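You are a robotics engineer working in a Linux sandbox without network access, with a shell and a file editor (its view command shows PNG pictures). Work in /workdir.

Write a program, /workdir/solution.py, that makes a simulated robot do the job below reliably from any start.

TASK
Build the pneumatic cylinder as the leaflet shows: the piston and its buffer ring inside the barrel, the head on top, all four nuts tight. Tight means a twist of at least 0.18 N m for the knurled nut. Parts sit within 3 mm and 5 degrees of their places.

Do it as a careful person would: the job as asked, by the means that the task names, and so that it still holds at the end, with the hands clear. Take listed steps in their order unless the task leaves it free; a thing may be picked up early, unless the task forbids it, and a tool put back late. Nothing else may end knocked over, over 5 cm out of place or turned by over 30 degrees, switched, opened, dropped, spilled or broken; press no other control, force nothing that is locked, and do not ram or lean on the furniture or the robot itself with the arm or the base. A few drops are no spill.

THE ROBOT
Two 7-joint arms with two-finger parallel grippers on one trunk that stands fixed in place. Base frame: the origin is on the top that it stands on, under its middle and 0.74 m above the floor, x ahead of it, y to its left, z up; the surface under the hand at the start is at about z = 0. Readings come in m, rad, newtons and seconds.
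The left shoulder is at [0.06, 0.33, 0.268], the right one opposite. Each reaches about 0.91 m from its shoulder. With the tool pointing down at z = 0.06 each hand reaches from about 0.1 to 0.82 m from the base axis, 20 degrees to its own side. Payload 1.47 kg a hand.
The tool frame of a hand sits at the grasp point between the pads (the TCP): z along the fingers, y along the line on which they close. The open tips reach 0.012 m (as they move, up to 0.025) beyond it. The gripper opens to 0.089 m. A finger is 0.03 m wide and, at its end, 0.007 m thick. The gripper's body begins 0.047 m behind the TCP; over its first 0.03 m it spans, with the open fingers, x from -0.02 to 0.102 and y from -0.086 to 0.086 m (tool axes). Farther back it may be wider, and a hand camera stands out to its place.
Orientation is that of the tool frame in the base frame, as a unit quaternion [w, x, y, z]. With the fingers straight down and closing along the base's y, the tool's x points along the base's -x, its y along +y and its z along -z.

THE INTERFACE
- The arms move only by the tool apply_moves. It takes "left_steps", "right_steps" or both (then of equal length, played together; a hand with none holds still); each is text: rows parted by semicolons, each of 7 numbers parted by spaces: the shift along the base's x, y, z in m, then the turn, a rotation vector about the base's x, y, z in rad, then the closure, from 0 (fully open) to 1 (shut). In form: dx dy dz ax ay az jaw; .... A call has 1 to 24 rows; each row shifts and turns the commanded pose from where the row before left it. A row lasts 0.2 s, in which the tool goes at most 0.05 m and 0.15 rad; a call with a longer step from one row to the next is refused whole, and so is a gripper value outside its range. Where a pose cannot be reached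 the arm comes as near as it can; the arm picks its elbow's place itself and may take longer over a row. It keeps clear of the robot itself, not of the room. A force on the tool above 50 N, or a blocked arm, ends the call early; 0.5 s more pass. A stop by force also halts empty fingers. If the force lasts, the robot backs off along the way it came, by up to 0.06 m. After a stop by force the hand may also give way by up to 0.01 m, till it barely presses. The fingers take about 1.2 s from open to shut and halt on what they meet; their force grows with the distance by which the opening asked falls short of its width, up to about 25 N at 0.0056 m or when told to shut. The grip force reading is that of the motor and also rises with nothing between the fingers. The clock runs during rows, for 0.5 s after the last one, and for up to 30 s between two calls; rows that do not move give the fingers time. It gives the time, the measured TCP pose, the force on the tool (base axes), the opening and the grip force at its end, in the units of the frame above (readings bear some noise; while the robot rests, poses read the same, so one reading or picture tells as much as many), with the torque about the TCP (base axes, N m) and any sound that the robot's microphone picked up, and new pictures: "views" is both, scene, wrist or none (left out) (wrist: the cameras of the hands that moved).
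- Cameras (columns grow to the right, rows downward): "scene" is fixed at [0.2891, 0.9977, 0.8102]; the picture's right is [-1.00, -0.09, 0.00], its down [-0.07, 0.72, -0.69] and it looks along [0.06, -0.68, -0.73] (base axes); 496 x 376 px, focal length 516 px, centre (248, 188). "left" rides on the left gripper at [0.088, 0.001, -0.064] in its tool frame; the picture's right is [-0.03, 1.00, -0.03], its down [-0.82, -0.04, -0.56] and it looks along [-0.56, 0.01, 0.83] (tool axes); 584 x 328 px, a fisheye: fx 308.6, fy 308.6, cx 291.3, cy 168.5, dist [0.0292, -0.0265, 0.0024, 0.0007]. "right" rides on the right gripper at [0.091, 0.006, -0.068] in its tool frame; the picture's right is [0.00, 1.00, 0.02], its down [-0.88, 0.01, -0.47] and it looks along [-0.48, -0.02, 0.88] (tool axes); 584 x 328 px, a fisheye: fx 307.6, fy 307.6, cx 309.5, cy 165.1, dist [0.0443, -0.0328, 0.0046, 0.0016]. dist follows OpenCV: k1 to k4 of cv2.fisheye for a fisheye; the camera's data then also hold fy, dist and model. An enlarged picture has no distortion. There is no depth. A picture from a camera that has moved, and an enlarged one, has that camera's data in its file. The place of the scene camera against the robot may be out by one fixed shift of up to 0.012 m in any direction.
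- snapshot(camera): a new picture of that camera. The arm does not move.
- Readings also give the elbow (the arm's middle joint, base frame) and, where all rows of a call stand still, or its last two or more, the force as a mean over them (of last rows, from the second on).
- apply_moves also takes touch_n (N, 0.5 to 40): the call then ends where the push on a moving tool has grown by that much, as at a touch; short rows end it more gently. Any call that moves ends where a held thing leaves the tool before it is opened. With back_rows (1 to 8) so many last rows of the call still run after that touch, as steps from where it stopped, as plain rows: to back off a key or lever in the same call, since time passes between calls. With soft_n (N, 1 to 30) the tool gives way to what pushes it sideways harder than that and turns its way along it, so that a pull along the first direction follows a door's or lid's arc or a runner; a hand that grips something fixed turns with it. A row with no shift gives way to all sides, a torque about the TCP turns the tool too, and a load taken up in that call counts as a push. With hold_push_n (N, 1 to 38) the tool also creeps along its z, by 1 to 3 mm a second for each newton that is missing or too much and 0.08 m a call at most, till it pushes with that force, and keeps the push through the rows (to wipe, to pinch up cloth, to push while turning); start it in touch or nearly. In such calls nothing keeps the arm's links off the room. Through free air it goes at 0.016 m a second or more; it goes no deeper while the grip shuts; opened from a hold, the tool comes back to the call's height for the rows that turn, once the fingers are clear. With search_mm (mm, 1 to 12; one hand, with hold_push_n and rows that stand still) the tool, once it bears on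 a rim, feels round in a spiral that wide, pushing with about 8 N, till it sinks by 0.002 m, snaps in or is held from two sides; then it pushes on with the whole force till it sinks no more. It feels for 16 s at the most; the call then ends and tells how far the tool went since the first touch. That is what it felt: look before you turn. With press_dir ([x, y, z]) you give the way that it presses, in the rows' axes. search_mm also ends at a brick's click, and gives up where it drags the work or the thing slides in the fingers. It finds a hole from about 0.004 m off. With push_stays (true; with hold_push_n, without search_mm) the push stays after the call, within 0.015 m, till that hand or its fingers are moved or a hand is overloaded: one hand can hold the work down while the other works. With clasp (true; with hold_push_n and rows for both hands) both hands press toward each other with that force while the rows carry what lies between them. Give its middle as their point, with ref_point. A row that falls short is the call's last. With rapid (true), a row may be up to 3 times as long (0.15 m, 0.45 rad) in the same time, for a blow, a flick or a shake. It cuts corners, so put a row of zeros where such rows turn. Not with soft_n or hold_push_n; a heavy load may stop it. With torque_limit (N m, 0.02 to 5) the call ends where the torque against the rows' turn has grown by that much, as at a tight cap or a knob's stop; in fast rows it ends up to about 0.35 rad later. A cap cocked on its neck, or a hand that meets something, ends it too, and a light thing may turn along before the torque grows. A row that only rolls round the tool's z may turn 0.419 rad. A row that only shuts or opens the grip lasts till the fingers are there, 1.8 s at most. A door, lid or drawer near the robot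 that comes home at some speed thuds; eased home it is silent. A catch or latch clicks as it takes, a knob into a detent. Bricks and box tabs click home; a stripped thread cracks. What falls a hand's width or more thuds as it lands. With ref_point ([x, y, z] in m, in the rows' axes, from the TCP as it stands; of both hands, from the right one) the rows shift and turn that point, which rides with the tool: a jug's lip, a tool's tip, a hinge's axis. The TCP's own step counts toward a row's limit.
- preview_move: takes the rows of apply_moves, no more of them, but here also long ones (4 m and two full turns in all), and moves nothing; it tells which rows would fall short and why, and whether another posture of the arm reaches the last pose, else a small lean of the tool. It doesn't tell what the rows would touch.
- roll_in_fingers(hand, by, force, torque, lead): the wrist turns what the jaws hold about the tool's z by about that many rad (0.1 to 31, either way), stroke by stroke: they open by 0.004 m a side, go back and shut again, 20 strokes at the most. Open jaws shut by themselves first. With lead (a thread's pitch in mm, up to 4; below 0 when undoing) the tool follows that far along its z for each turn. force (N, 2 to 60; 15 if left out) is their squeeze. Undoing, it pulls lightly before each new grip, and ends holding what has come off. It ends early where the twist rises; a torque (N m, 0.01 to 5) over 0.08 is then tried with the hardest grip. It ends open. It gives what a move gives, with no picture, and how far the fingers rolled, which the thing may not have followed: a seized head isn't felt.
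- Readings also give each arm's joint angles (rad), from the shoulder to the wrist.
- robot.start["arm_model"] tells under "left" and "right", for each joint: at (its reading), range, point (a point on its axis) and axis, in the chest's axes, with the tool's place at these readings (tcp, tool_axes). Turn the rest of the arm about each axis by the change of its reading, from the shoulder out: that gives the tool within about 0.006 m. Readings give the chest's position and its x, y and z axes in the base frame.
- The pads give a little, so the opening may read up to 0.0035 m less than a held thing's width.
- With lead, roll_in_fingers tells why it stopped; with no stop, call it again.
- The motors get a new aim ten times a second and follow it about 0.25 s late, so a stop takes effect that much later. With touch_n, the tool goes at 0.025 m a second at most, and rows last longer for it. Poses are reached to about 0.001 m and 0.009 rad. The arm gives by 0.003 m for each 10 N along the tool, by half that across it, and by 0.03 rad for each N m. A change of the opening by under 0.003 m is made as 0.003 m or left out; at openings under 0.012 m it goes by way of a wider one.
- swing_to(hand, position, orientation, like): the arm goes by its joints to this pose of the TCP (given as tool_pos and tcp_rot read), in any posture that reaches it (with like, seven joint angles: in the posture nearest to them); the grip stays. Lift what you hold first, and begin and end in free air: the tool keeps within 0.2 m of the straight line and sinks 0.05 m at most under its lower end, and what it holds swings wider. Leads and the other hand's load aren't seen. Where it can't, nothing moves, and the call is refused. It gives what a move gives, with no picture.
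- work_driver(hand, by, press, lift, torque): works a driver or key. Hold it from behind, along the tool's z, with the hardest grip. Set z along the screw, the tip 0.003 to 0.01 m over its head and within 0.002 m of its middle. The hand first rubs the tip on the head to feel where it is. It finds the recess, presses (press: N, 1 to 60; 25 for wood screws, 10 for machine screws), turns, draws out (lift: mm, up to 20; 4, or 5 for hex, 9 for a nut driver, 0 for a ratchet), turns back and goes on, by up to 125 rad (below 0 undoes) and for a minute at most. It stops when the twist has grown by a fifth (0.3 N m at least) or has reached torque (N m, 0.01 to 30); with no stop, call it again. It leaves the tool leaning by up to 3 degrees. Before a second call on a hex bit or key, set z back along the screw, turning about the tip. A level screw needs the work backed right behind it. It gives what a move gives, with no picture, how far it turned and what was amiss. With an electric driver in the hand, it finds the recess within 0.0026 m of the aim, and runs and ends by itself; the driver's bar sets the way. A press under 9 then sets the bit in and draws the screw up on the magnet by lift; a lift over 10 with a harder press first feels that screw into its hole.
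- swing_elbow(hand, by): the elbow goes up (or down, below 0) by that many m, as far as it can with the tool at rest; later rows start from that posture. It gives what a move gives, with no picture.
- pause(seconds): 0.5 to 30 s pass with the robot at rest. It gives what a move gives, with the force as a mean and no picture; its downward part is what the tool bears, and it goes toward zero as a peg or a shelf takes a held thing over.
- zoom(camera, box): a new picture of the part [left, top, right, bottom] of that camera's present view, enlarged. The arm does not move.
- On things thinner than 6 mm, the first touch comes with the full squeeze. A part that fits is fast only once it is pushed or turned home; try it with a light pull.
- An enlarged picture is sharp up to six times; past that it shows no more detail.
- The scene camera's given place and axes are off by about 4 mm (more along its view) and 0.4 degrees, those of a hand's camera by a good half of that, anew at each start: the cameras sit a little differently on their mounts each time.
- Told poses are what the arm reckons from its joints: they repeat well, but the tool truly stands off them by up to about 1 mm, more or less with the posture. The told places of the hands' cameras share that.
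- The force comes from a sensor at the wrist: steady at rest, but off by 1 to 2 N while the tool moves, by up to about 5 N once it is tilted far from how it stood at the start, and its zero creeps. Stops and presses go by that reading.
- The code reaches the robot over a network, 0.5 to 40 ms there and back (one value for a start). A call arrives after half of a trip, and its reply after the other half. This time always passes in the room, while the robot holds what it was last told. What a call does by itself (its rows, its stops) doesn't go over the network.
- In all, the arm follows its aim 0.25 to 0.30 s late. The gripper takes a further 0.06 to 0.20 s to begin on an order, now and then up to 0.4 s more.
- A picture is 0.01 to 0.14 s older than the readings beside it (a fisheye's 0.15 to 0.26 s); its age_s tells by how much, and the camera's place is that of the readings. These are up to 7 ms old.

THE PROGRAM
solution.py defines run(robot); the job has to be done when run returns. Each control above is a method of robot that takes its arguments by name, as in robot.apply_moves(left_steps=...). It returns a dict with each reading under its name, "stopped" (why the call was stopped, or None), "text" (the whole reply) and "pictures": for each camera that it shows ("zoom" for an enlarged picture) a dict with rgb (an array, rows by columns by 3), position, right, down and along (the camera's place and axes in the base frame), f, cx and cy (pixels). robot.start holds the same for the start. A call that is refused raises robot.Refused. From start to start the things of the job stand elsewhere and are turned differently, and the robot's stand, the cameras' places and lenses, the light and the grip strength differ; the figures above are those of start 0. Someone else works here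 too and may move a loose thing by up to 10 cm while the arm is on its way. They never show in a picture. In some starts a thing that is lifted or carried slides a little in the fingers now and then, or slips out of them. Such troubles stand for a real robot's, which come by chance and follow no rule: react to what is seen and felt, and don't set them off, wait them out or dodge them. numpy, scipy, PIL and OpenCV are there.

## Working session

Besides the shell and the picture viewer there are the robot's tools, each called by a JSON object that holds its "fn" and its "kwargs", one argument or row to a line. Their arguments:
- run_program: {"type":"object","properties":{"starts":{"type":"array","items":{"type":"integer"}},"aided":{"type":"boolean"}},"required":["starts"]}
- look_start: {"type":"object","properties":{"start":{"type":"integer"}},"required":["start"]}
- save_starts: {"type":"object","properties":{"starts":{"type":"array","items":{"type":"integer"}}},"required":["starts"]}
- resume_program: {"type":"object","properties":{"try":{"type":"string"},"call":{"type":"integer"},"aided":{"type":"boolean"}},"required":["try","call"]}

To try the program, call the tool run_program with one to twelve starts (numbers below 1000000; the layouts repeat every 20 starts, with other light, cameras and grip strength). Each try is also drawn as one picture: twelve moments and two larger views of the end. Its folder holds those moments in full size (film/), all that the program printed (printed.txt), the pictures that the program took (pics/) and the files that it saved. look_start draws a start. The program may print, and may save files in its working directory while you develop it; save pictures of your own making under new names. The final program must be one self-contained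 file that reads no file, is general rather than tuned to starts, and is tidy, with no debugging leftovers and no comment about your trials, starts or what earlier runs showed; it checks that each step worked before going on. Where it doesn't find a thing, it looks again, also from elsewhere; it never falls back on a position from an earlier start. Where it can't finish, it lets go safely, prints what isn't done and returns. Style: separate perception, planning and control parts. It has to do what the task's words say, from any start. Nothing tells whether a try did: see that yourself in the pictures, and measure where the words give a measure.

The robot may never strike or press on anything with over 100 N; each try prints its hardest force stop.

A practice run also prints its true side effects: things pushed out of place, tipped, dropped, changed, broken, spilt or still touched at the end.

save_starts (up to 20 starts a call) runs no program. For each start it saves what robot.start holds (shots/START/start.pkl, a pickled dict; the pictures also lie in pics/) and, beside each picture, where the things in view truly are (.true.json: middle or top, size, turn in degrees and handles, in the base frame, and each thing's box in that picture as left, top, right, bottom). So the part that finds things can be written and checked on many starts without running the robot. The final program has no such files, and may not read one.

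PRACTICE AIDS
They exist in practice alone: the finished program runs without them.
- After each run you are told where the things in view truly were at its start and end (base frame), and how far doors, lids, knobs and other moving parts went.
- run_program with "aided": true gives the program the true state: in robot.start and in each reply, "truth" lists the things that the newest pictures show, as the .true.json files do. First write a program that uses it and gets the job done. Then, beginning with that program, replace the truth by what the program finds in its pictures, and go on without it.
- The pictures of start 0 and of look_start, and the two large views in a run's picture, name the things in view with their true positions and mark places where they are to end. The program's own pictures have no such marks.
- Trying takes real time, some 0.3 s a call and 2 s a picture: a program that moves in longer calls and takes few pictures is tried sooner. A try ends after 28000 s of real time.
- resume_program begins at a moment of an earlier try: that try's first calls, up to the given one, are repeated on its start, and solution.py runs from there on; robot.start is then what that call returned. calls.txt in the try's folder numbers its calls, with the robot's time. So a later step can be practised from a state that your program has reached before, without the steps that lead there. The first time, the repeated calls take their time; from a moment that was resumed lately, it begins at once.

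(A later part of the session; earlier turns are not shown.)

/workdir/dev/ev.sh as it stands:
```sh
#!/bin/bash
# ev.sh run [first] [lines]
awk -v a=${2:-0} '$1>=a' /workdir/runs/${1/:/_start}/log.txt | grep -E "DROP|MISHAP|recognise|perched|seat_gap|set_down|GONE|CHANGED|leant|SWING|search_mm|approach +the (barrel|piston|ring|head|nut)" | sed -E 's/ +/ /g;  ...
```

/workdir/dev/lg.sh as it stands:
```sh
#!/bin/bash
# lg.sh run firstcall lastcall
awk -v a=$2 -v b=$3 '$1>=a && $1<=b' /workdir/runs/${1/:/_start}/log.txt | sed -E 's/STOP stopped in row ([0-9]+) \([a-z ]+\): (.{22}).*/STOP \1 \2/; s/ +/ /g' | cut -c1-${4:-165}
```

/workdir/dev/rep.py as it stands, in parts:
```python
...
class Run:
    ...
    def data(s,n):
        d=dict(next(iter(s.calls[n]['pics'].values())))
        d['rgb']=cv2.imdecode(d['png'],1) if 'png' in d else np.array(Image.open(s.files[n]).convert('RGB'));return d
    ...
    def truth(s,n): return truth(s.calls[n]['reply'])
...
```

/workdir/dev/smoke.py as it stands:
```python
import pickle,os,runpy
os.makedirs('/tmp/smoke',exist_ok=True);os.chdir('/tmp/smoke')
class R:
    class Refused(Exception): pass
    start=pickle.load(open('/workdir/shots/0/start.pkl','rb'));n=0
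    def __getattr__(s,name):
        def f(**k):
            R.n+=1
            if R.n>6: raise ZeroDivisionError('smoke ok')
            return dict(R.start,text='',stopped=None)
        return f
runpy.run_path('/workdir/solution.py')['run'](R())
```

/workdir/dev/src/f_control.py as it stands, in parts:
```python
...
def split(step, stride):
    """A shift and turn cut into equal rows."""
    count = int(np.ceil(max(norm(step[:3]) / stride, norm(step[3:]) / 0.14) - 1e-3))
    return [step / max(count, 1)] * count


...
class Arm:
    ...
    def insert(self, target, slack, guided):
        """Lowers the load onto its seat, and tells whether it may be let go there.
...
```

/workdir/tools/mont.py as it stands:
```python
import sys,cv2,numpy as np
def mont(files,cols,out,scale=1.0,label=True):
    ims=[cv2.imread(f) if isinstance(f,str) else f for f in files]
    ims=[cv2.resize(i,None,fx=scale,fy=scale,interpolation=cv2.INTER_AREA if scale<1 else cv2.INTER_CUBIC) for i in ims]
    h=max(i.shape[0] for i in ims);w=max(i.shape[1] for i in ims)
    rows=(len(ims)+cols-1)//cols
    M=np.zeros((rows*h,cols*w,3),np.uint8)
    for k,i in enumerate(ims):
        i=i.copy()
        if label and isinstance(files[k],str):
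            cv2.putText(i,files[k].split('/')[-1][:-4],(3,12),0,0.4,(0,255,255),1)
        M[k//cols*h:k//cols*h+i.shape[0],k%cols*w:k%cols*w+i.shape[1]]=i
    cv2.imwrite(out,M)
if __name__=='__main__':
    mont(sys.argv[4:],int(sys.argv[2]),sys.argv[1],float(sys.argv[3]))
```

View /workdir/runs/037_start309/film.png

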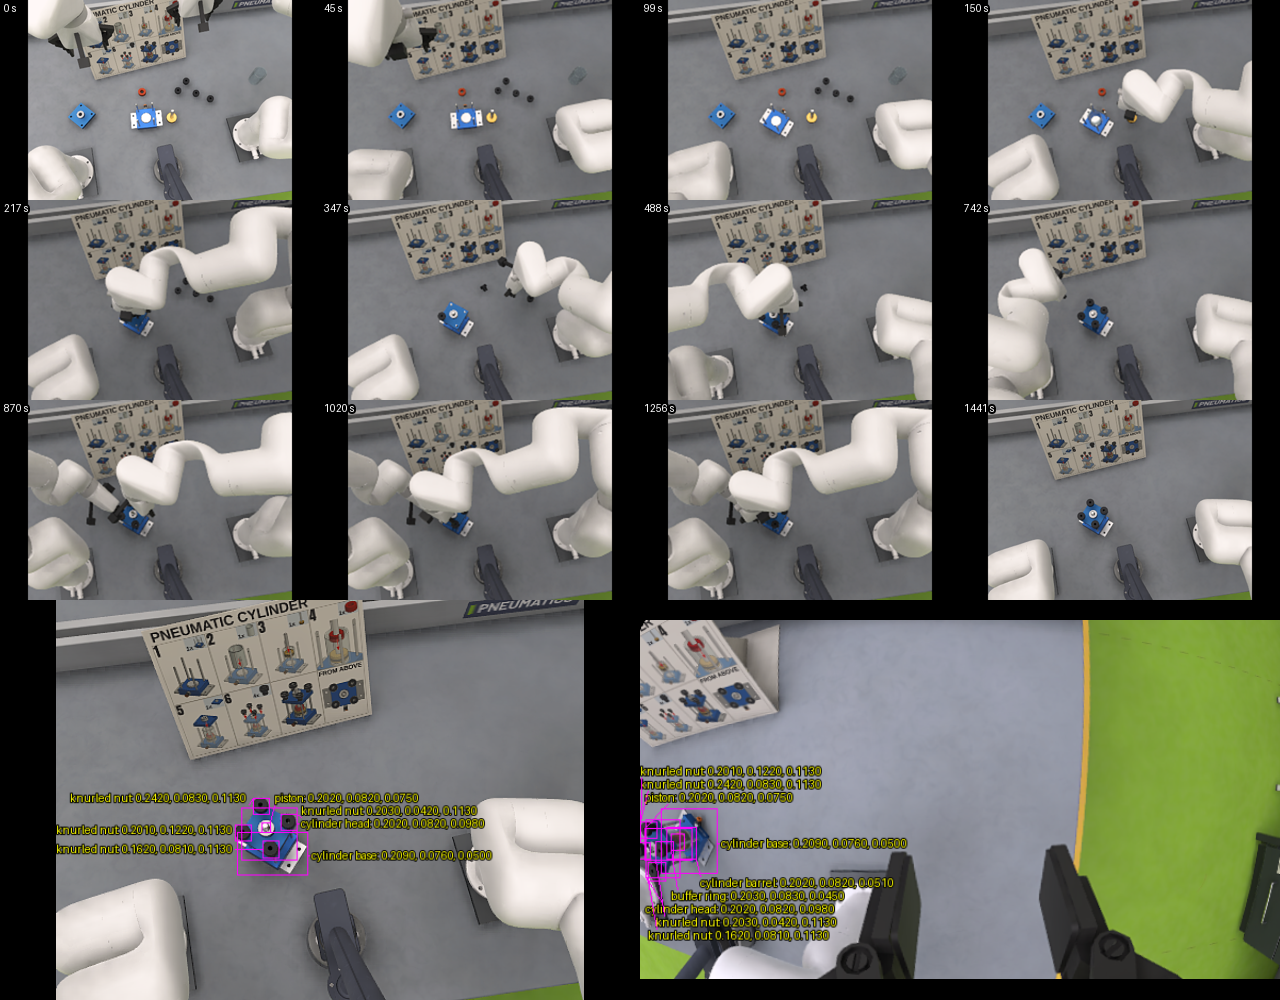

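```bash
cd /workdir/runs; for s in 037_start*; do echo -n "$s: "; awk '{ if ($4=="preview_move") {n++; t=$2; c=$1} else { if (n>6) printf "[%d previews ending call %d at %s s] ", n, c, t; n=0 } } END {print ""}' $s/calls.txt; done; cat > /tmp/t.py <<'E'
import sys,glob,cv2
sys.path.insert(0,'/workdir/tools')
from mont import mont
ims=[]
for d in sorted(glob.glob('/workdir/runs/%s_start*'%sys.argv[1])):
    f=sorted(glob.glob(d+'/pics/*.png'),key=lambda f:int(f.split('/')[-1].split('_')[0]))[-1]
    im=cv2.resize(cv2.imread(f),(300,300),interpolation=cv2.INTER_AREA);cv2.putText(im,d[-3:],(3,16),0,.6,(0,255,255),1);ims.append(im)
mont(ims,4,'/tmp/m.png',1)
E
python /tmp/t.py 037; cp /tmp/t.py /workdir/dev/ends.py
```

```text
037_start309: [11 previews ending call 266 at 457.3 s] [40 previews ending call 395 at 667.1 s] [40 previews ending call 453 at 707.1 s] 
037_start310: 
037_start313: 
037_start315: 
037_start316: 
037_start317: 
037_start318: 
037_start319: 
037_start320: 
037_start321: 
037_start322: [10 previews ending call 253 at 470.0 s] 
037_start323: 
```

View /tmp/m.png

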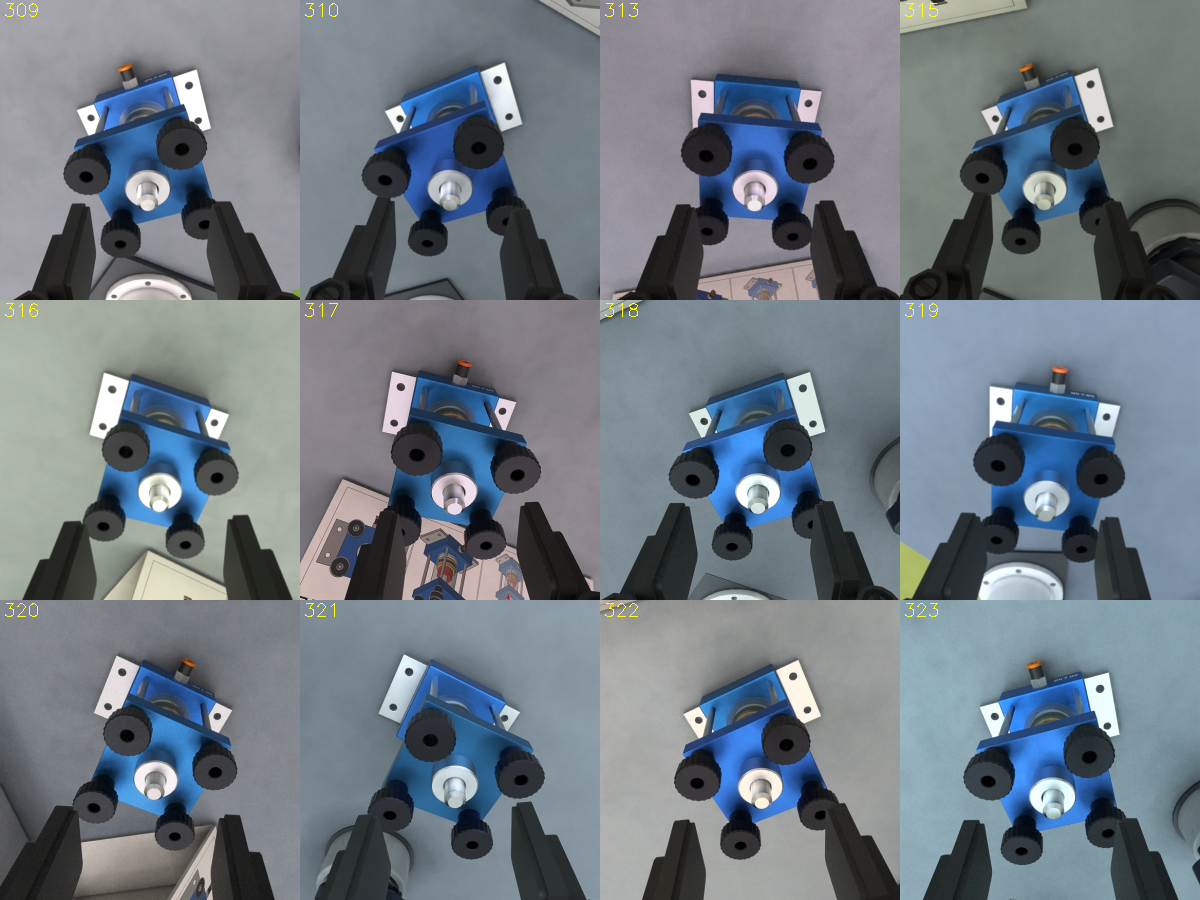

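```bash
cd /workdir/dev; export OMP_NUM_THREADS=1; python build.py dev m4.py; python smoke.py 2>&1 | tail -2
```

```text
2230 lines
ZeroDivisionError: smoke ok
```

{"fn": "run_program", "kwargs": {
  "starts": [20,21,22,25,26,27,31,35],
  "aided": true
}}

```text
start 20: the program ran to its end; ended at 453 s after 279 calls; force stops 0; side effects: none; picture: runs/038_start20/film.png
truly, at the start (base frame, m): cylinder base middle [0.409, 0.527, 0.052], turned 110.0 degrees; cylinder barrel middle [0.58, 0.563, 0.033], turned -157.0 degrees; piston middle [0.32, 0.137, 0.049], turned -151.0 degrees; buffer ring middle [0.331, 0.249, 0.006], turned 23.0 degrees; cylinder head middle [0.498, 0.405, 0.015], turned -58.0 degrees; knurled nut middle [0.32, 0.334, 0.012], turned -43.0 degrees; knurled nut middle [0.262, 0.362, 0.012], turned 73.0 degrees; knurled nut middle [0.167, 0.083, 0.012], turned -68.0 degrees; knurled nut middle [0.125, -0.062, 0.012], turned -69.0 degrees; cylinder leaflet middle [0.562, 0.077, 0.137], turned -136.0 degrees
truly, at the end (base frame, m): cylinder base middle [0.251, -0.123, 0.053], turned -71.0 degrees; cylinder barrel middle [0.271, -0.311, 0.022], turned 129.0 degrees; piston middle [0.079, -0.222, 0.012], turned 30.0 degrees; buffer ring middle [0.331, 0.249, 0.006], turned 23.0 degrees; cylinder head middle [0.498, 0.405, 0.015], turned -58.0 degrees; knurled nut middle [0.32, 0.334, 0.012], turned -43.0 degrees; knurled nut middle [0.262, 0.362, 0.012], turned 73.0 degrees; knurled nut middle [0.167, 0.083, 0.012], turned -68.0 degrees; knurled nut middle [0.125, -0.062, 0.012], turned -69.0 degrees
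ABORT the barrel is nowhere to be seen

start 21: the program ran to its end; ended at 540 s after 340 calls; force stops 0; side effects: ac nut1 was dropped, not set down; picture: runs/038_start21/film.png
truly, at the start (base frame, m): cylinder base middle [0.185, 0.092, 0.055], turned -54.0 degrees; cylinder barrel middle [0.478, 0.419, 0.034], turned -155.0 degrees; piston middle [0.265, -0.166, 0.051], turned 65.0 degrees; buffer ring middle [0.545, 0.225, 0.005], turned -96.0 degrees; cylinder head middle [0.361, 0.32, 0.014], turned 161.0 degrees; knurled nut middle [0.332, -0.095, 0.011], turned -128.0 degrees; knurled nut middle [0.287, 0.188, 0.011], turned -39.0 degrees; knurled nut middle [0.422, 0.272, 0.011], turned -21.0 degrees; knurled nut middle [0.305, -0.019, 0.011], turned -163.0 degrees; cylinder leaflet middle [0.569, 0.01, 0.129], turned -139.0 degrees
truly, at the end (base frame, m): 
The cylinder is built and all four nuts are tight.

start 22: the program ran to its end; ended at 796 s after 517 calls; force stops 0; side effects: none; picture: runs/038_start22/film.png
truly, at the start (base frame, m): cylinder base middle [0.227, 0.292, 0.048], turned 145.0 degrees; cylinder barrel middle [0.417, 0.339, 0.027], turned 25.0 degrees; piston middle [0.226, -0.089, 0.044], turned 52.0 degrees; buffer ring middle [0.5, 0.342, -0.001], turned -134.0 degrees; cylinder head middle [0.564, 0.294, 0.008], turned 70.0 degrees; knurled nut middle [0.205, 0.05, 0.005], turned 157.0 degrees; knurled nut middle [0.307, 0.191, 0.005], turned -154.0 degrees; knurled nut middle [0.145, 0.176, 0.005], turned 149.0 degrees; knurled nut middle [0.298, 0.009, 0.005], turned -99.0 degrees; cylinder leaflet middle [0.613, 0.014, 0.13], turned -140.0 degrees
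truly, at the end (base frame, m): 
The cylinder is built and all four nuts are tight.

start 25: the program ran to its end; ended at 517 s after 309 calls; force stops 0; side effects: none; picture: runs/038_start25/film.png
truly, at the start (base frame, m): cylinder base middle [0.19, 0.15, 0.052], turned 41.0 degrees; cylinder barrel middle [0.329, 0.16, 0.03], turned -110.0 degrees; piston middle [0.202, 0.01, 0.048], turned -5.0 degrees; buffer ring middle [0.327, -0.018, 0.0], turned 180.0 degrees; cylinder head middle [0.342, 0.352, 0.009], turned -168.0 degrees; knurled nut middle [0.273, -0.043, 0.006], turned -146.0 degrees; knurled nut middle [0.284, -0.269, 0.006], turned -95.0 degrees; knurled nut middle [0.459, -0.17, 0.006], turned 159.0 degrees; knurled nut middle [0.432, -0.035, 0.006], turned -61.0 degrees; cylinder leaflet middle [0.591, 0.004, 0.117], turned -90.0 degrees
truly, at the end (base frame, m): cylinder base middle [0.321, 0.142, 0.052], turned -99.0 degrees; cylinder barrel middle [0.289, 0.108, 0.051], turned -30.0 degrees; piston middle [0.202, 0.01, 0.048], turned -5.0 degrees; buffer ring middle [0.327, -0.018, 0.0], turned 180.0 degrees; cylinder head middle [0.342, 0.352, 0.009], turned -168.0 degrees; knurled nut middle [0.273, -0.043, 0.006], turned -146.0 degrees; knurled nut middle [0.284, -0.269, 0.006], turned -95.0 degrees; knurled nut middle [0.459, -0.17, 0.006], turned 159.0 degrees; knurled nut middle [0.432, -0.035, 0.006], turned -61.0 degrees
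ABORT the base is nowhere to be seen

start 26: the program ran to its end; ended at 418 s after 250 calls; force stops 0; side effects: none; picture: runs/038_start26/film.png
truly, at the start (base frame, m): cylinder base middle [0.192, 0.199, 0.054], turned 135.0 degrees; cylinder barrel middle [0.287, 0.03, 0.032], turned -177.0 degrees; piston middle [0.17, 0.043, 0.05], turned 109.0 degrees; buffer ring middle [0.365, 0.35, 0.001], turned 66.0 degrees; cylinder head middle [0.417, 0.232, 0.011], turned 95.0 degrees; knurled nut middle [0.035, -0.08, 0.007], turned -30.0 degrees; knurled nut middle [0.198, -0.18, 0.007], turned 87.0 degrees; knurled nut middle [0.192, 0.095, 0.007], turned 100.0 degrees; knurled nut middle [0.093, -0.039, 0.007], turned 57.0 degrees; cylinder leaflet middle [0.494, -0.046, 0.134], turned -135.0 degrees
truly, at the end (base frame, m): cylinder base middle [0.285, 0.189, 0.054], turned 153.0 degrees; cylinder barrel middle [0.293, 0.135, 0.053], turned -172.0 degrees; piston middle [0.17, 0.043, 0.05], turned 109.0 degrees; buffer ring middle [0.365, 0.35, 0.001], turned 66.0 degrees; cylinder head middle [0.417, 0.232, 0.011], turned 95.0 degrees; knurled nut middle [0.035, -0.08, 0.007], turned -30.0 degrees; knurled nut middle [0.198, -0.18, 0.007], turned 87.0 degrees; knurled nut middle [0.192, 0.095, 0.007], turned 100.0 degrees; knurled nut middle [0.093, -0.039, 0.007], turned 57.0 degrees
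ABORT the barrel is nowhere to be seen

start 27: the program ran to its end; ended at 323 s after 244 calls; force stops 0; side effects: none; picture: runs/038_start27/film.png
truly, at the start (base frame, m): cylinder base middle [0.432, -0.165, 0.055], turned 88.0 degrees; cylinder barrel middle [0.112, 0.084, 0.034], turned 33.0 degrees; piston middle [0.342, -0.095, 0.052], turned 123.0 degrees; buffer ring middle [0.141, -0.205, 0.006], turned 151.0 degrees; cylinder head middle [0.21, -0.059, 0.014], turned 140.0 degrees; knurled nut middle [0.301, -0.39, 0.011], turned 168.0 degrees; knurled nut middle [0.279, -0.318, 0.011], turned -29.0 degrees; knurled nut middle [0.422, -0.368, 0.011], turned -79.0 degrees; knurled nut middle [0.356, -0.265, 0.011], turned -40.0 degrees; cylinder leaflet middle [0.599, -0.021, 0.122], turned -42.0 degrees
truly, at the end (base frame, m): cylinder base middle [0.303, 0.096, 0.055], turned 70.0 degrees; cylinder barrel middle [0.294, 0.099, 0.057], turned 91.0 degrees; piston middle [0.239, 0.166, 0.052], turned -142.0 degrees; buffer ring middle [0.141, -0.205, 0.006], turned 151.0 degrees; cylinder head middle [0.21, -0.059, 0.014], turned 140.0 degrees; knurled nut middle [0.301, -0.39, 0.011], turned 168.0 degrees; knurled nut middle [0.279, -0.318, 0.011], turned -29.0 degrees; knurled nut middle [0.422, -0.368, 0.011], turned -79.0 degrees; knurled nut middle [0.356, -0.265, 0.011], turned -40.0 degrees
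ABORT the base is nowhere to be seen

start 31: the program ran to its end; ended at 800 s after 474 calls; force stops 0; side effects: none; picture: runs/038_start31/film.png
truly, at the start (base frame, m): cylinder base middle [0.343, 0.133, 0.055], turned -140.0 degrees; cylinder barrel middle [0.404, 0.606, 0.034], turned -165.0 degrees; piston middle [0.057, 0.138, 0.052], turned -36.0 degrees; buffer ring middle [0.504, 0.299, 0.006], turned -139.0 degrees; cylinder head middle [0.252, 0.401, 0.014], turned -170.0 degrees; knurled nut middle [0.195, 0.277, 0.011], turned -145.0 degrees; knurled nut middle [0.273, 0.158, 0.011], turned 66.0 degrees; knurled nut middle [0.174, 0.016, 0.011], turned -164.0 degrees; knurled nut middle [0.261, 0.238, 0.011], turned 34.0 degrees; cylinder leaflet middle [0.623, 0.105, 0.124], turned -127.0 degrees
truly, at the end (base frame, m): cylinder base middle [0.292, 0.022, 0.055], turned -103.0 degrees; cylinder barrel middle [0.302, 0.02, 0.057], turned -111.0 degrees; piston middle [0.465, -0.064, 0.012], turned -144.0 degrees; buffer ring middle [0.504, 0.299, 0.006], turned -139.0 degrees; cylinder head middle [0.251, 0.404, 0.014], turned -172.0 degrees; knurled nut middle [0.195, 0.277, 0.011], turned -145.0 degrees; knurled nut middle [0.273, 0.158, 0.011], turned 66.0 degrees; knurled nut middle [0.141, 0.024, 0.01], turned -49.0 degrees; knurled nut middle [0.261, 0.238, 0.011], turned 34.0 degrees
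Not finished, as no hand can reach the piston.
Parts not fitted: piston, ring, head, nut, nut, nut, nut. The nuts are not proved tight.

start 35: the program ran to its end; ended at 389 s after 234 calls; force stops 0; side effects: none; picture: runs/038_start35/film.png
truly, at the start (base frame, m): cylinder base middle [0.371, 0.474, 0.052], turned 22.0 degrees; cylinder barrel middle [0.318, 0.091, 0.03], turned 158.0 degrees; piston middle [0.12, -0.136, 0.048], turned -21.0 degrees; buffer ring middle [0.493, 0.322, -0.001], turned 125.0 degrees; cylinder head middle [0.393, 0.26, 0.009], turned -121.0 degrees; knurled nut middle [0.195, 0.07, 0.005], turned -142.0 degrees; knurled nut middle [0.381, 0.117, 0.005], turned -66.0 degrees; knurled nut middle [0.308, 0.231, 0.005], turned 132.0 degrees; knurled nut middle [0.206, 0.145, 0.005], turned 163.0 degrees; cylinder leaflet middle [0.529, -0.038, 0.134], turned -136.0 degrees
truly, at the end (base frame, m): cylinder base middle [0.229, -0.047, 0.052], turned 59.0 degrees; cylinder barrel middle [0.221, -0.042, 0.053], turned -162.0 degrees; piston middle [0.347, -0.232, 0.006], turned -173.0 degrees; buffer ring middle [0.493, 0.322, -0.001], turned 125.0 degrees; cylinder head middle [0.393, 0.26, 0.009], turned -121.0 degrees; knurled nut middle [0.195, 0.07, 0.005], turned -142.0 degrees; knurled nut middle [0.381, 0.117, 0.005], turned -66.0 degrees; knurled nut middle [0.308, 0.231, 0.005], turned 132.0 degrees; knurled nut middle [0.206, 0.145, 0.005], turned 163.0 degrees
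Not finished, as no hand can reach the piston.
Parts not fitted: piston, ring, head, nut, nut, nut, nut. The nuts are not proved tight.
```

```bash
cd /workdir/dev; for s in 20 25 26 27; do echo "== $s"; ./ev.sh 038:$s 0 60 | grep -v -E "SWING|set_down" | awk 'f||/DROP/{f=1;print}' | cut -c1-84 | head -24; done
```

```text
== 20
68 133 DROP barrel[260 -121 125 y-10 t0.6] dist 0
68 133 MISHAP drop barrel
71 134 rec barrel[257 -101 -0 y-0 t0.0] 0.57
71 134 rec barrel[254 -112 0 y-0 t0.0] 0.63
81 149 seat_gap barrel 0.6
84 156 approach the piston: left cost 0.31 pitch 0.00
94 169 DROP piston[258 -120 125 y-40 t0.4] dist 0
94 169 MISHAP drop piston
107 182 seat_gap barrel inf
107 182 seat_gap barrel inf
107 182 find_perched barrel[264 -119 27 y-71 t7.0] 0.29
179 293 MISHAP the barrel is nowhere to be seen
193 314 seat_gap barrel inf
193 314 find_perched barrel[264 -116 25 y-70 t9.4] 0.28
248 397 rec piston[92 -264 0 y-0 t0.0] 0.34
275 442 MISHAP the barrel is nowhere to be seen
== 25
72 136 DROP barrel[326 -112 130 y-18 t0.4] dist 30
72 136 MISHAP drop barrel
75 137 rec barrel[343 -103 17 y69 t89.6] 0.46
86 157 seat_gap barrel inf
86 157 find_perched barrel[343 -92 18 y2 t4.0] 0.50
111 205 approach the barrel: left cost 0.25 pitch 0.00
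114 205 MISHAP the barrel is not where it was
117 206 rec barrel[284 153 17 y-79 t90.5] 0.61
117 206 rec barrel[285 155 -8 y0 t0.0] 0.56
126 220 seat_gap barrel inf
126 220 find_perched barrel[290 111 15 y-1 t6.9] 0.62
155 279 approach the barrel: left cost 0.27 pitch 0.00
158 279 MISHAP the barrel is not where it was
161 281 rec barrel[355 -210 17 y163 t89.7] 0.32
170 296 seat_gap barrel inf
170 296 find_perched barrel[333 -182 15 y1 t6.7] 0.61
196 350 approach the barrel: left cost 0.34 pitch 0.00
199 350 MISHAP the barrel is not where it was
211 365 seat_gap barrel inf
211 365 find_perched barrel[275 121 15 y-0 t6.3] 0.62
225 393 MISHAP the base slipped out of the fingers
230 396 rec base[330 140 -8 y80 t0.0] 0.85
248 418 rec base[330 140 -7 y80 t0.0] 0.77
266 448 rec base[330 141 -8 y80 t0.0] 0.74
== 26
71 135 DROP barrel[292 155 134 y28 t0.2] dist 28
71 135 MISHAP drop barrel
74 136 rec barrel[248 139 19 y29 t90.0] 0.33
74 136 rec barrel[303 132 -6 y-1 t0.0] 0.49
84 152 seat_gap barrel inf
84 152 find_perched barrel[285 104 49 y-100 t93.6] 0.34
103 181 rec barrel[291 127 -6 y0 t0.0] 0.41
121 211 rec barrel[290 127 -5 y0 t0.0] 0.36
139 236 rec barrel[292 127 -6 y1 t0.0] 0.41
157 267 rec barrel[291 129 -6 y-0 t0.0] 0.43
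157 267 MISHAP the barrel is nowhere to be seen
159 267 rec barrel[264 102 19 y-114 t90.1] 0.41
172 291 seat_gap barrel inf
172 291 find_perched barrel[292 135 20 y-0 t5.9] 0.42
191 319 rec barrel[292 127 -6 y0 t0.0] 0.41
209 349 rec barrel[259 100 19 y-110 t90.0] 0.34
227 376 rec barrel[292 127 -6 y0 t0.0] 0.40
245 406 MISHAP the barrel is nowhere to be seen
== 27
70 122 DROP barrel[219 129 131 y6 t0.3] dist 61
70 122 MISHAP drop barrel
73 123 rec barrel[178 152 -1 y0 t0.0] 0.77
104 176 approach the barrel: right cost 0.19 pitch 0.00
121 198 seat_gap barrel 1.2
124 206 approach the piston: right cost 0.25 pitch 0.00
136 219 DROP piston[312 44 132 y18 t0.3] dist 57
136 219 MISHAP drop piston
140 221 rec piston[288 -31 18 y109 t97.2] 0.60
150 235 seat_gap barrel 0.2
153 242 approach the piston: right cost 0.27 pitch 0.00
166 256 MISHAP the base is not where it was
199 278 MISHAP the base is nowhere to be seen
231 299 MISHAP the base is nowhere to be seen
237 310 MISHAP the piston came down on something
```

```bash
cd /workdir/dev; export OMP_NUM_THREADS=1; cat > multi.py <<'E'
"""multi.py size cols RUN:START:call ..."""
from rep import *
sz=int(sys.argv[1]);ims=[];R={}
for a in sys.argv[3:]:
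    name,n=a.rsplit(':',1);r=R.setdefault(name,None) or Run(name);R[name]=r;n=int(n)
    while not r.calls[n]['pics']: n-=1
    im=np.ascontiguousarray(r.data(n)['rgb'][...,::-1]);k=sz/max(im.shape);im=cv2.resize(im,None,fx=k,fy=k,interpolation=cv2.INTER_AREA)
    cv2.putText(im,name[4:]+':'+str(n),(3,16),0,.5,(0,255,255),1);ims.append(im)
mont(ims,int(sys.argv[2]),'/tmp/m.png',1)
E
python multi.py 300 4 038:20:81 038:20:97 038:25:86 038:25:126 038:26:84 038:26:78 038:27:165 038:27:166; ./lg.sh 038:27 160 172 130 | cut -c1-125
```

```text
160 249 mv r 1 d 0.0 0.0 0.0 -> 319.9 -117.0 25.7 h1.915 p0.002 j7 -1.20 F 0.2 0.4 0.2 T 0.02 g 12.1 
161 251 mv r 7 d -37.8 106.7 84.2 -> 282.2 -10.6 110.1 h1.916 p-0.002 j7 -1.04 F -0.5 -1.3 -2.4 T 0.07 g 12.1 
162 252 mv r 2 d 0.0 0.0 15.0 -> 282.3 -9.7 124.8 h1.915 p-0.001 j7 -1.07 F 0.1 0.1 -2.5 T 0.01 g 12.1 
164 256 mv r 15 d 18.4 110.2 118.3 -> 300.9 100.9 243.2 h1.240 p0.002 j7 -0.10 F -0.1 -0.2 -2.5 T 0.01 g 12.1 
164 256 approach the base: right cost 0.07 pitch 0.00
165 256 locate_held piston slid [-0. -0.1 -0. ] turn [ 0. -0. -0.] q 0.09
166 256 confirm base[300.2 101.2 -1.4 y70.3 t0.0] moved -0.5 0.7 0.3 score 0.09
166 256 MISHAP the base is not where it was
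166 256 > recover
167 259 mv r 1 d 0.0 0.0 0.0 -> 300.9 100.8 243.1 h1.240 p0.002 j7 -0.10 F -0.1 0.0 -2.5 T 0.01 g 12.1 
169 259 recognise base[295.1 78.2 -1.8 y43.3 t0.0] score 0.12
169 259 > fit 1
169 259 > survey
171 262 mv l 7 d 80.2 0.3 0.0 -> 340.6 519.9 419.6 h-0.002 p0.352 j7 -0.46 F 0.0 -0.4 0.2 T 0.01 g 88.7 
```

View /tmp/m.png

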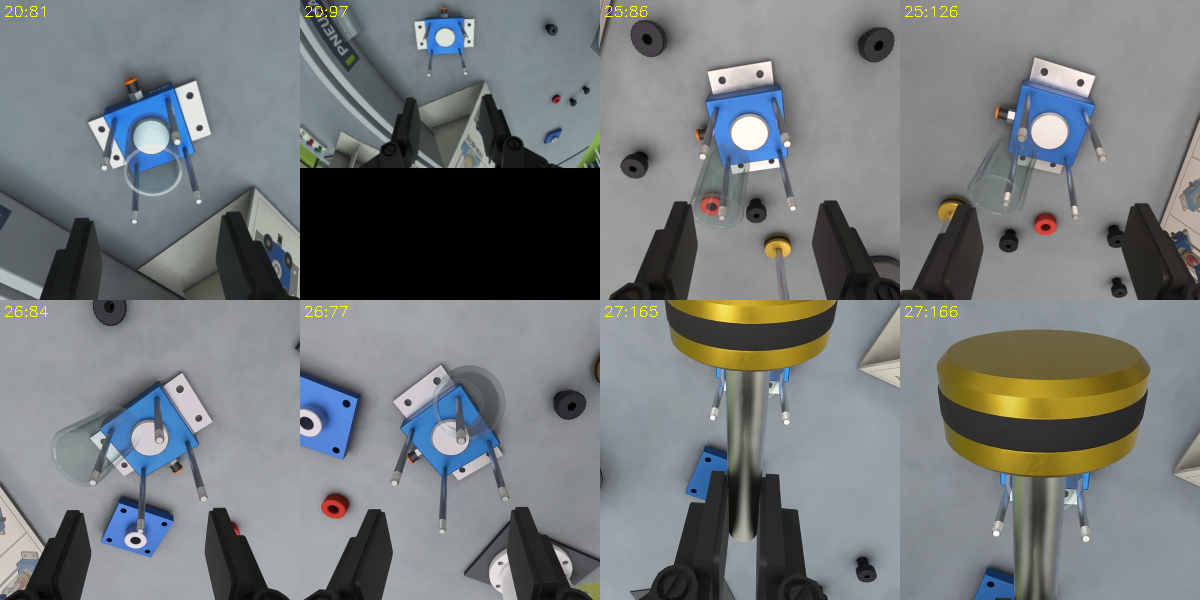

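```bash
cd /workdir/dev; export OMP_NUM_THREADS=1; for s in 31 35; do echo "== $s"; ./ev.sh 038:$s 0 90 | grep -v -E "SWING|seat_gap" | awk 'f||/DROP piston/{f=1;print}' | cut -c1-84 | head -22; done; cat > /tmp/t.py <<'E'
import sys;sys.path.insert(0,'/workdir/dev')
from rep import *
r=Run('038:20');last=None
for n,c in r.calls.items():
    if n>90 and c['reply'].get('truth'):
        T=r.truth(n);cur=[(T[k][0]['centre'],T[k][0]['tilt']) if k in T else None for k in ('barrel','piston')]
        if cur!=last and cur[0] and c['name']=='snapshot' and n<160: print(n,round(c['reply'].get('t',0)),cur)
        last=cur
E
python /tmp/t.py; python - <<'E'
import cv2,glob,sys
sys.path.insert(0,'/workdir/tools')
from mont import mont
mont([cv2.imread(sorted(glob.glob('/workdir/runs/038_start%d/film/*'%s))[-1]) for s in (20,31,35)],3,'/tmp/m.png',.85)
E
```

```text
== 31
220 372 DROP piston[271 20 132 y69 t0.2] dist 30
220 372 MISHAP drop piston
224 374 recheck GONE nut[174 14 -2 y0 t0.0]
224 374 rec piston[214 -45 19 y-9 t97.2] 0.58
224 374 rec nut[146 34 6 y-122 t72.2] 0.84
224 374 rec nut[259 15 -1 y0 t0.0] 0.31
224 374 rec nut[174 -52 11 y140 t90.1] 0.40
233 388 find_perched piston[301 20 22 y76 t1.7] 0.00
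251 417 rec piston[214 -45 18 y-10 t95.9] 0.61
256 431 approach the piston: right cost 3.59 pitch -0.30
265 441 > set_down
274 454 MISHAP the piston is not where it was
277 455 rec piston[355 -180 20 y-20 t98.4] 0.76
294 493 approach the piston: right cost 0.35 pitch 0.00
314 521 MISHAP the piston is not seen on its seat
327 542 find_perched piston[353 -23 95 y0 t3.1] 0.11
365 618 rec piston[412 -22 18 y156 t97.5] 0.66
369 631 approach the piston: right cost 11.99 pitch 0.60
378 640 MISHAP the piston slipped out of the fingers
383 644 rec piston[448 -37 20 y-58 t98.5] 0.49
396 670 find_perched piston[300 19 20 y76 t2.3] 0.00
434 743 rec piston[435 -20 19 y125 t97.8] 0.69
== 35
114 194 DROP piston[189 -51 131 y-13 t0.3] dist 30
114 194 MISHAP drop piston
129 216 find_perched piston[221 -41 13 y59 t2.3] 0.00
147 246 rec piston[349 -275 14 y90 t97.5] 0.59
155 262 rec piston[349 -288 16 y-90 t100.1] 0.64
155 262 MISHAP no hand can reach the piston
166 277 MISHAP no hand can reach the piston
177 290 MISHAP no hand can reach the piston
188 305 MISHAP no hand can reach the piston
200 326 MISHAP no hand can reach the piston
212 347 MISHAP no hand can reach the piston
228 379 MISHAP no hand can reach the piston
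```

View /tmp/m.png

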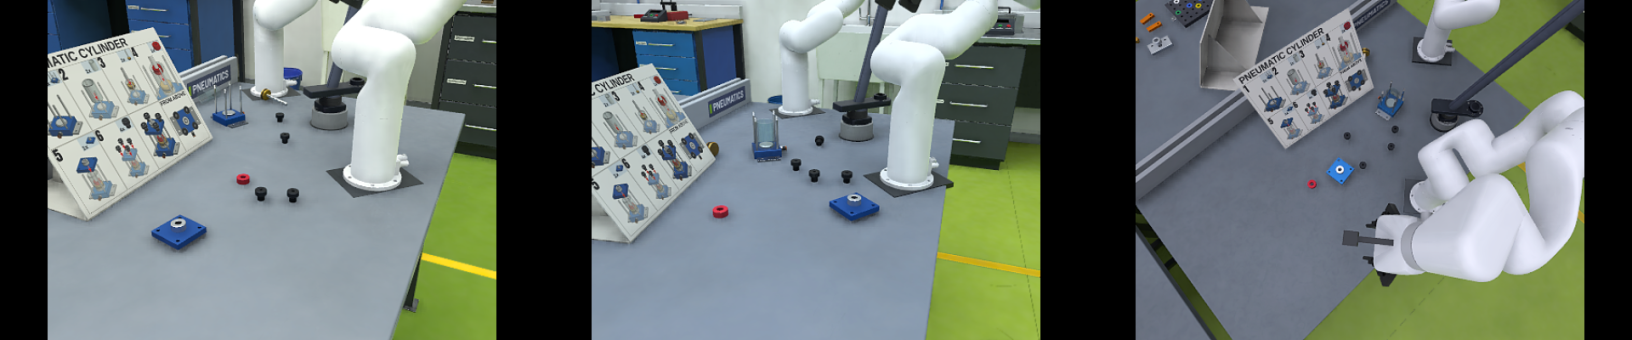

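```bash
cd /workdir/dev; export OMP_NUM_THREADS=1; ./lg.sh 038:31 260 274 118 | sed -E 's/ j7 [-0-9.]+//'; echo; ./lg.sh 038:31 300 314 118 | sed -E 's/ j7 [-0-9.]+//'; grep -h "locate_held piston" /workdir/runs/03[3-8]_start*/log.txt | awk '{printf "%s ", $NF}'; echo; for k in barrel ring head nut base; do echo -n "$k: "; grep -h "locate_held $k" /workdir/runs/03[3-8]_start*/log.txt | awk '{print $NF}' | sort -n | head -8 | tr '\n' ' '; echo; done; python multi.py 240 4 038:31:266 038:31:274 038:31:306 038:31:307
```

```text
260 432 mv r 1 d 0.0 -2.0 0.0 -> 122.8 -30.1 93.4 h-0.166 p-0.300 F 0.4 0.2 -0.1 T 0.0 g 20.8 
261 433 mv r 1 d -1.0 0.0 0.0 -> 121.6 -30.4 93.4 h-0.166 p-0.300 F 0.7 0.2 -0.2 T 0.0 g 20.8 
262 437 mv r 17 d 0.0 0.0 -64.4 touch_n=5 -> 121.9 -30.4 29.5 h-0.168 p-0.302 F 0.4 0.3 0.3 T 0.02 g 20.8 
263 438 mv r 1 d 0.0 0.0 0.0 -> 121.9 -30.2 29.5 h-0.168 p-0.300 F 0.8 0.9 0.2 T 0.05 g 12.1 
264 440 mv r 7 d 112.3 -18.4 82.1 -> 234.2 -49.5 111.9 h-0.166 p-0.306 F 0.2 0.3 -2.2 T 0.0 g 12.1 
265 441 mv r 2 d 0.0 0.0 15.0 -> 233.3 -49.1 126.7 h-0.167 p-0.302 F 0.5 0.2 -2.3 T 0.0 g 12.1 
265 441 > set_down
266 441 locate_held piston slid [20.2 0.2 16.8] turn [0. 2.3 0.2] q 0.16
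268 446 mv r 10 d 65.0 -110.3 7.0 -> 298.6 -159.7 133.8 h-0.346 p-0.298 F 0.2 0.7 -2.8 T 0.03 g 12.1 
268 446 approach a free place: right cost 0.60 pitch -0.30
269 448 mv r 8 d 0.0 0.0 -19.1 touch_n=5 -> 298.3 -159.4 114.8 h-0.346 p-0.300 F 0.4 -0.3 -2.5 T -0.01 g 12.1 
270 449 mv r 1 d 0.4 -0.2 -0.1 touch_n=8 -> 298.6 -159.9 114.9 h-0.346 p-0.304 F 0.3 0.0 -2.3 T 0.0 g 12.1 
271 451 mv r 6 d 0.0 0.0 -6.3 touch_n=6 -> 299.6 -159.6 108.4 h-0.346 p-0.306 F 0.3 0.3 -2.5 T 0.01 g 12.1 
272 452 mv r 1 d 0.0 0.0 0.0 -> 299.7 -159.6 108.6 h-0.346 p-0.304 F 0.5 0.4 -0.2 T 0.01 g 18.9 
273 454 mv r 4 d 0.0 0.0 51.5 -> 299.7 -159.7 160.1 h-0.346 p-0.304 F 0.5 0.3 -0.2 T 0.01 g 18.9 
274 454 confirm piston[305.2 -163.3 -1.4 y160.5 t0.0] moved 4.3 -3.3 -0.0 score 0.00
274 454 MISHAP the piston is not where it was
274 454 > recover

300 499 mv r 17 d 0.0 0.0 -68.6 touch_n=5 -> 269.9 -148.9 26.0 h2.777 p0.000 F 0.3 0.5 0.2 T -0.01 g 29.5 
301 500 mv r 1 d 0.0 0.0 0.0 -> 269.9 -148.8 26.0 h2.778 p0.000 F 0.7 1.1 0.0 T 0.05 g 12.1 
302 502 mv r 7 d 63.9 -24.3 124.3 -> 333.3 -173.6 151.1 h2.777 p0.006 F 0.2 0.1 -2.3 T 0.0 g 12.1 
303 503 mv r 2 d 0.0 0.0 15.0 -> 333.6 -173.4 165.4 h2.777 p0.002 F 0.6 0.4 -2.2 T -0.01 g 12.1 
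305 507 mv r 16 d -32.9 193.9 79.1 -> 300.9 21.0 244.6 h2.903 p-0.012 F 0.5 0.1 -2.2 T 0.0 g 12.1 
305 507 approach the base: right cost 0.03 pitch -0.01
306 507 locate_held piston slid [18.7 0.1 15.1] turn [0. 4. 0.3] q 0.19
307 507 confirm base[300.6 20.1 -1.8 y76.7 t0.0] moved -1.1 -0.2 -0.5 score 0.83
308 510 mv r 1 d -1.5 0.0 -8.0 -> 299.2 19.9 236.7 h2.911 p-0.008 F 0.0 0.5 -2.1 T -0.01 g 12.1 
309 516 mv r 24 d 0.0 0.0 -99.9 touch_n=4 -> 298.9 20.7 135.2 h2.911 p-0.008 F -0.1 0.4 -2.0 T -0.01 g 12.1 
310 517 mv r 4 d 0.0 0.0 -4.4 touch_n=4 -> 299.8 20.2 131.3 h2.911 p-0.008 F 0.1 0.1 -1.9 T -0.02 g 12.1 
311 518 mv r 4 d 0.0 0.0 -4.0 touch_n=28 -> 299.4 20.3 127.4 h2.911 p-0.008 F 0.5 0.4 -1.9 T -0.01 g 12.1 
312 520 mv r 1 d 0.0 0.0 0.0 -> 299.3 20.3 127.5 h2.911 p-0.008 F 0.1 0.1 0.3 T -0.01 g 18.9 NOTE heard: thud
313 521 mv r 6 d 0.0 0.0 117.0 -> 299.4 19.8 244.4 h2.911 p-0.008 F 0.2 0.2 -0.2 T 0.0 g 18.9 
314 521 confirm base[300.9 20.0 -2.0 y76.7 t0.0] moved 0.3 -0.0 -0.7 score 0.75
314 521 seat_gap piston inf
314 521 MISHAP the piston is not seen on its seat
314 521 > recover
0.67 0.70 0.69 0.65 0.67 0.71 0.72 0.72 0.75 0.67 0.70 0.71 0.59 0.67 0.69 0.60 0.69 0.67 0.69 0.78 0.62 0.68 0.73 0.09 0.08 0.16 0.19 
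barrel: 0.17 0.45 0.47 0.47 0.55 0.56 0.60 0.61 
ring: 0.65 0.70 0.72 0.73 0.73 0.73 0.74 0.75 
head: 0.74 0.79 0.81 0.81 0.81 0.82 0.82 0.82 
nut: 0.55 0.57 0.57 0.59 0.62 0.63 0.63 0.63 
base: 0.43 0.52 0.54 0.54 0.57 0.60 0.61 0.61 
```

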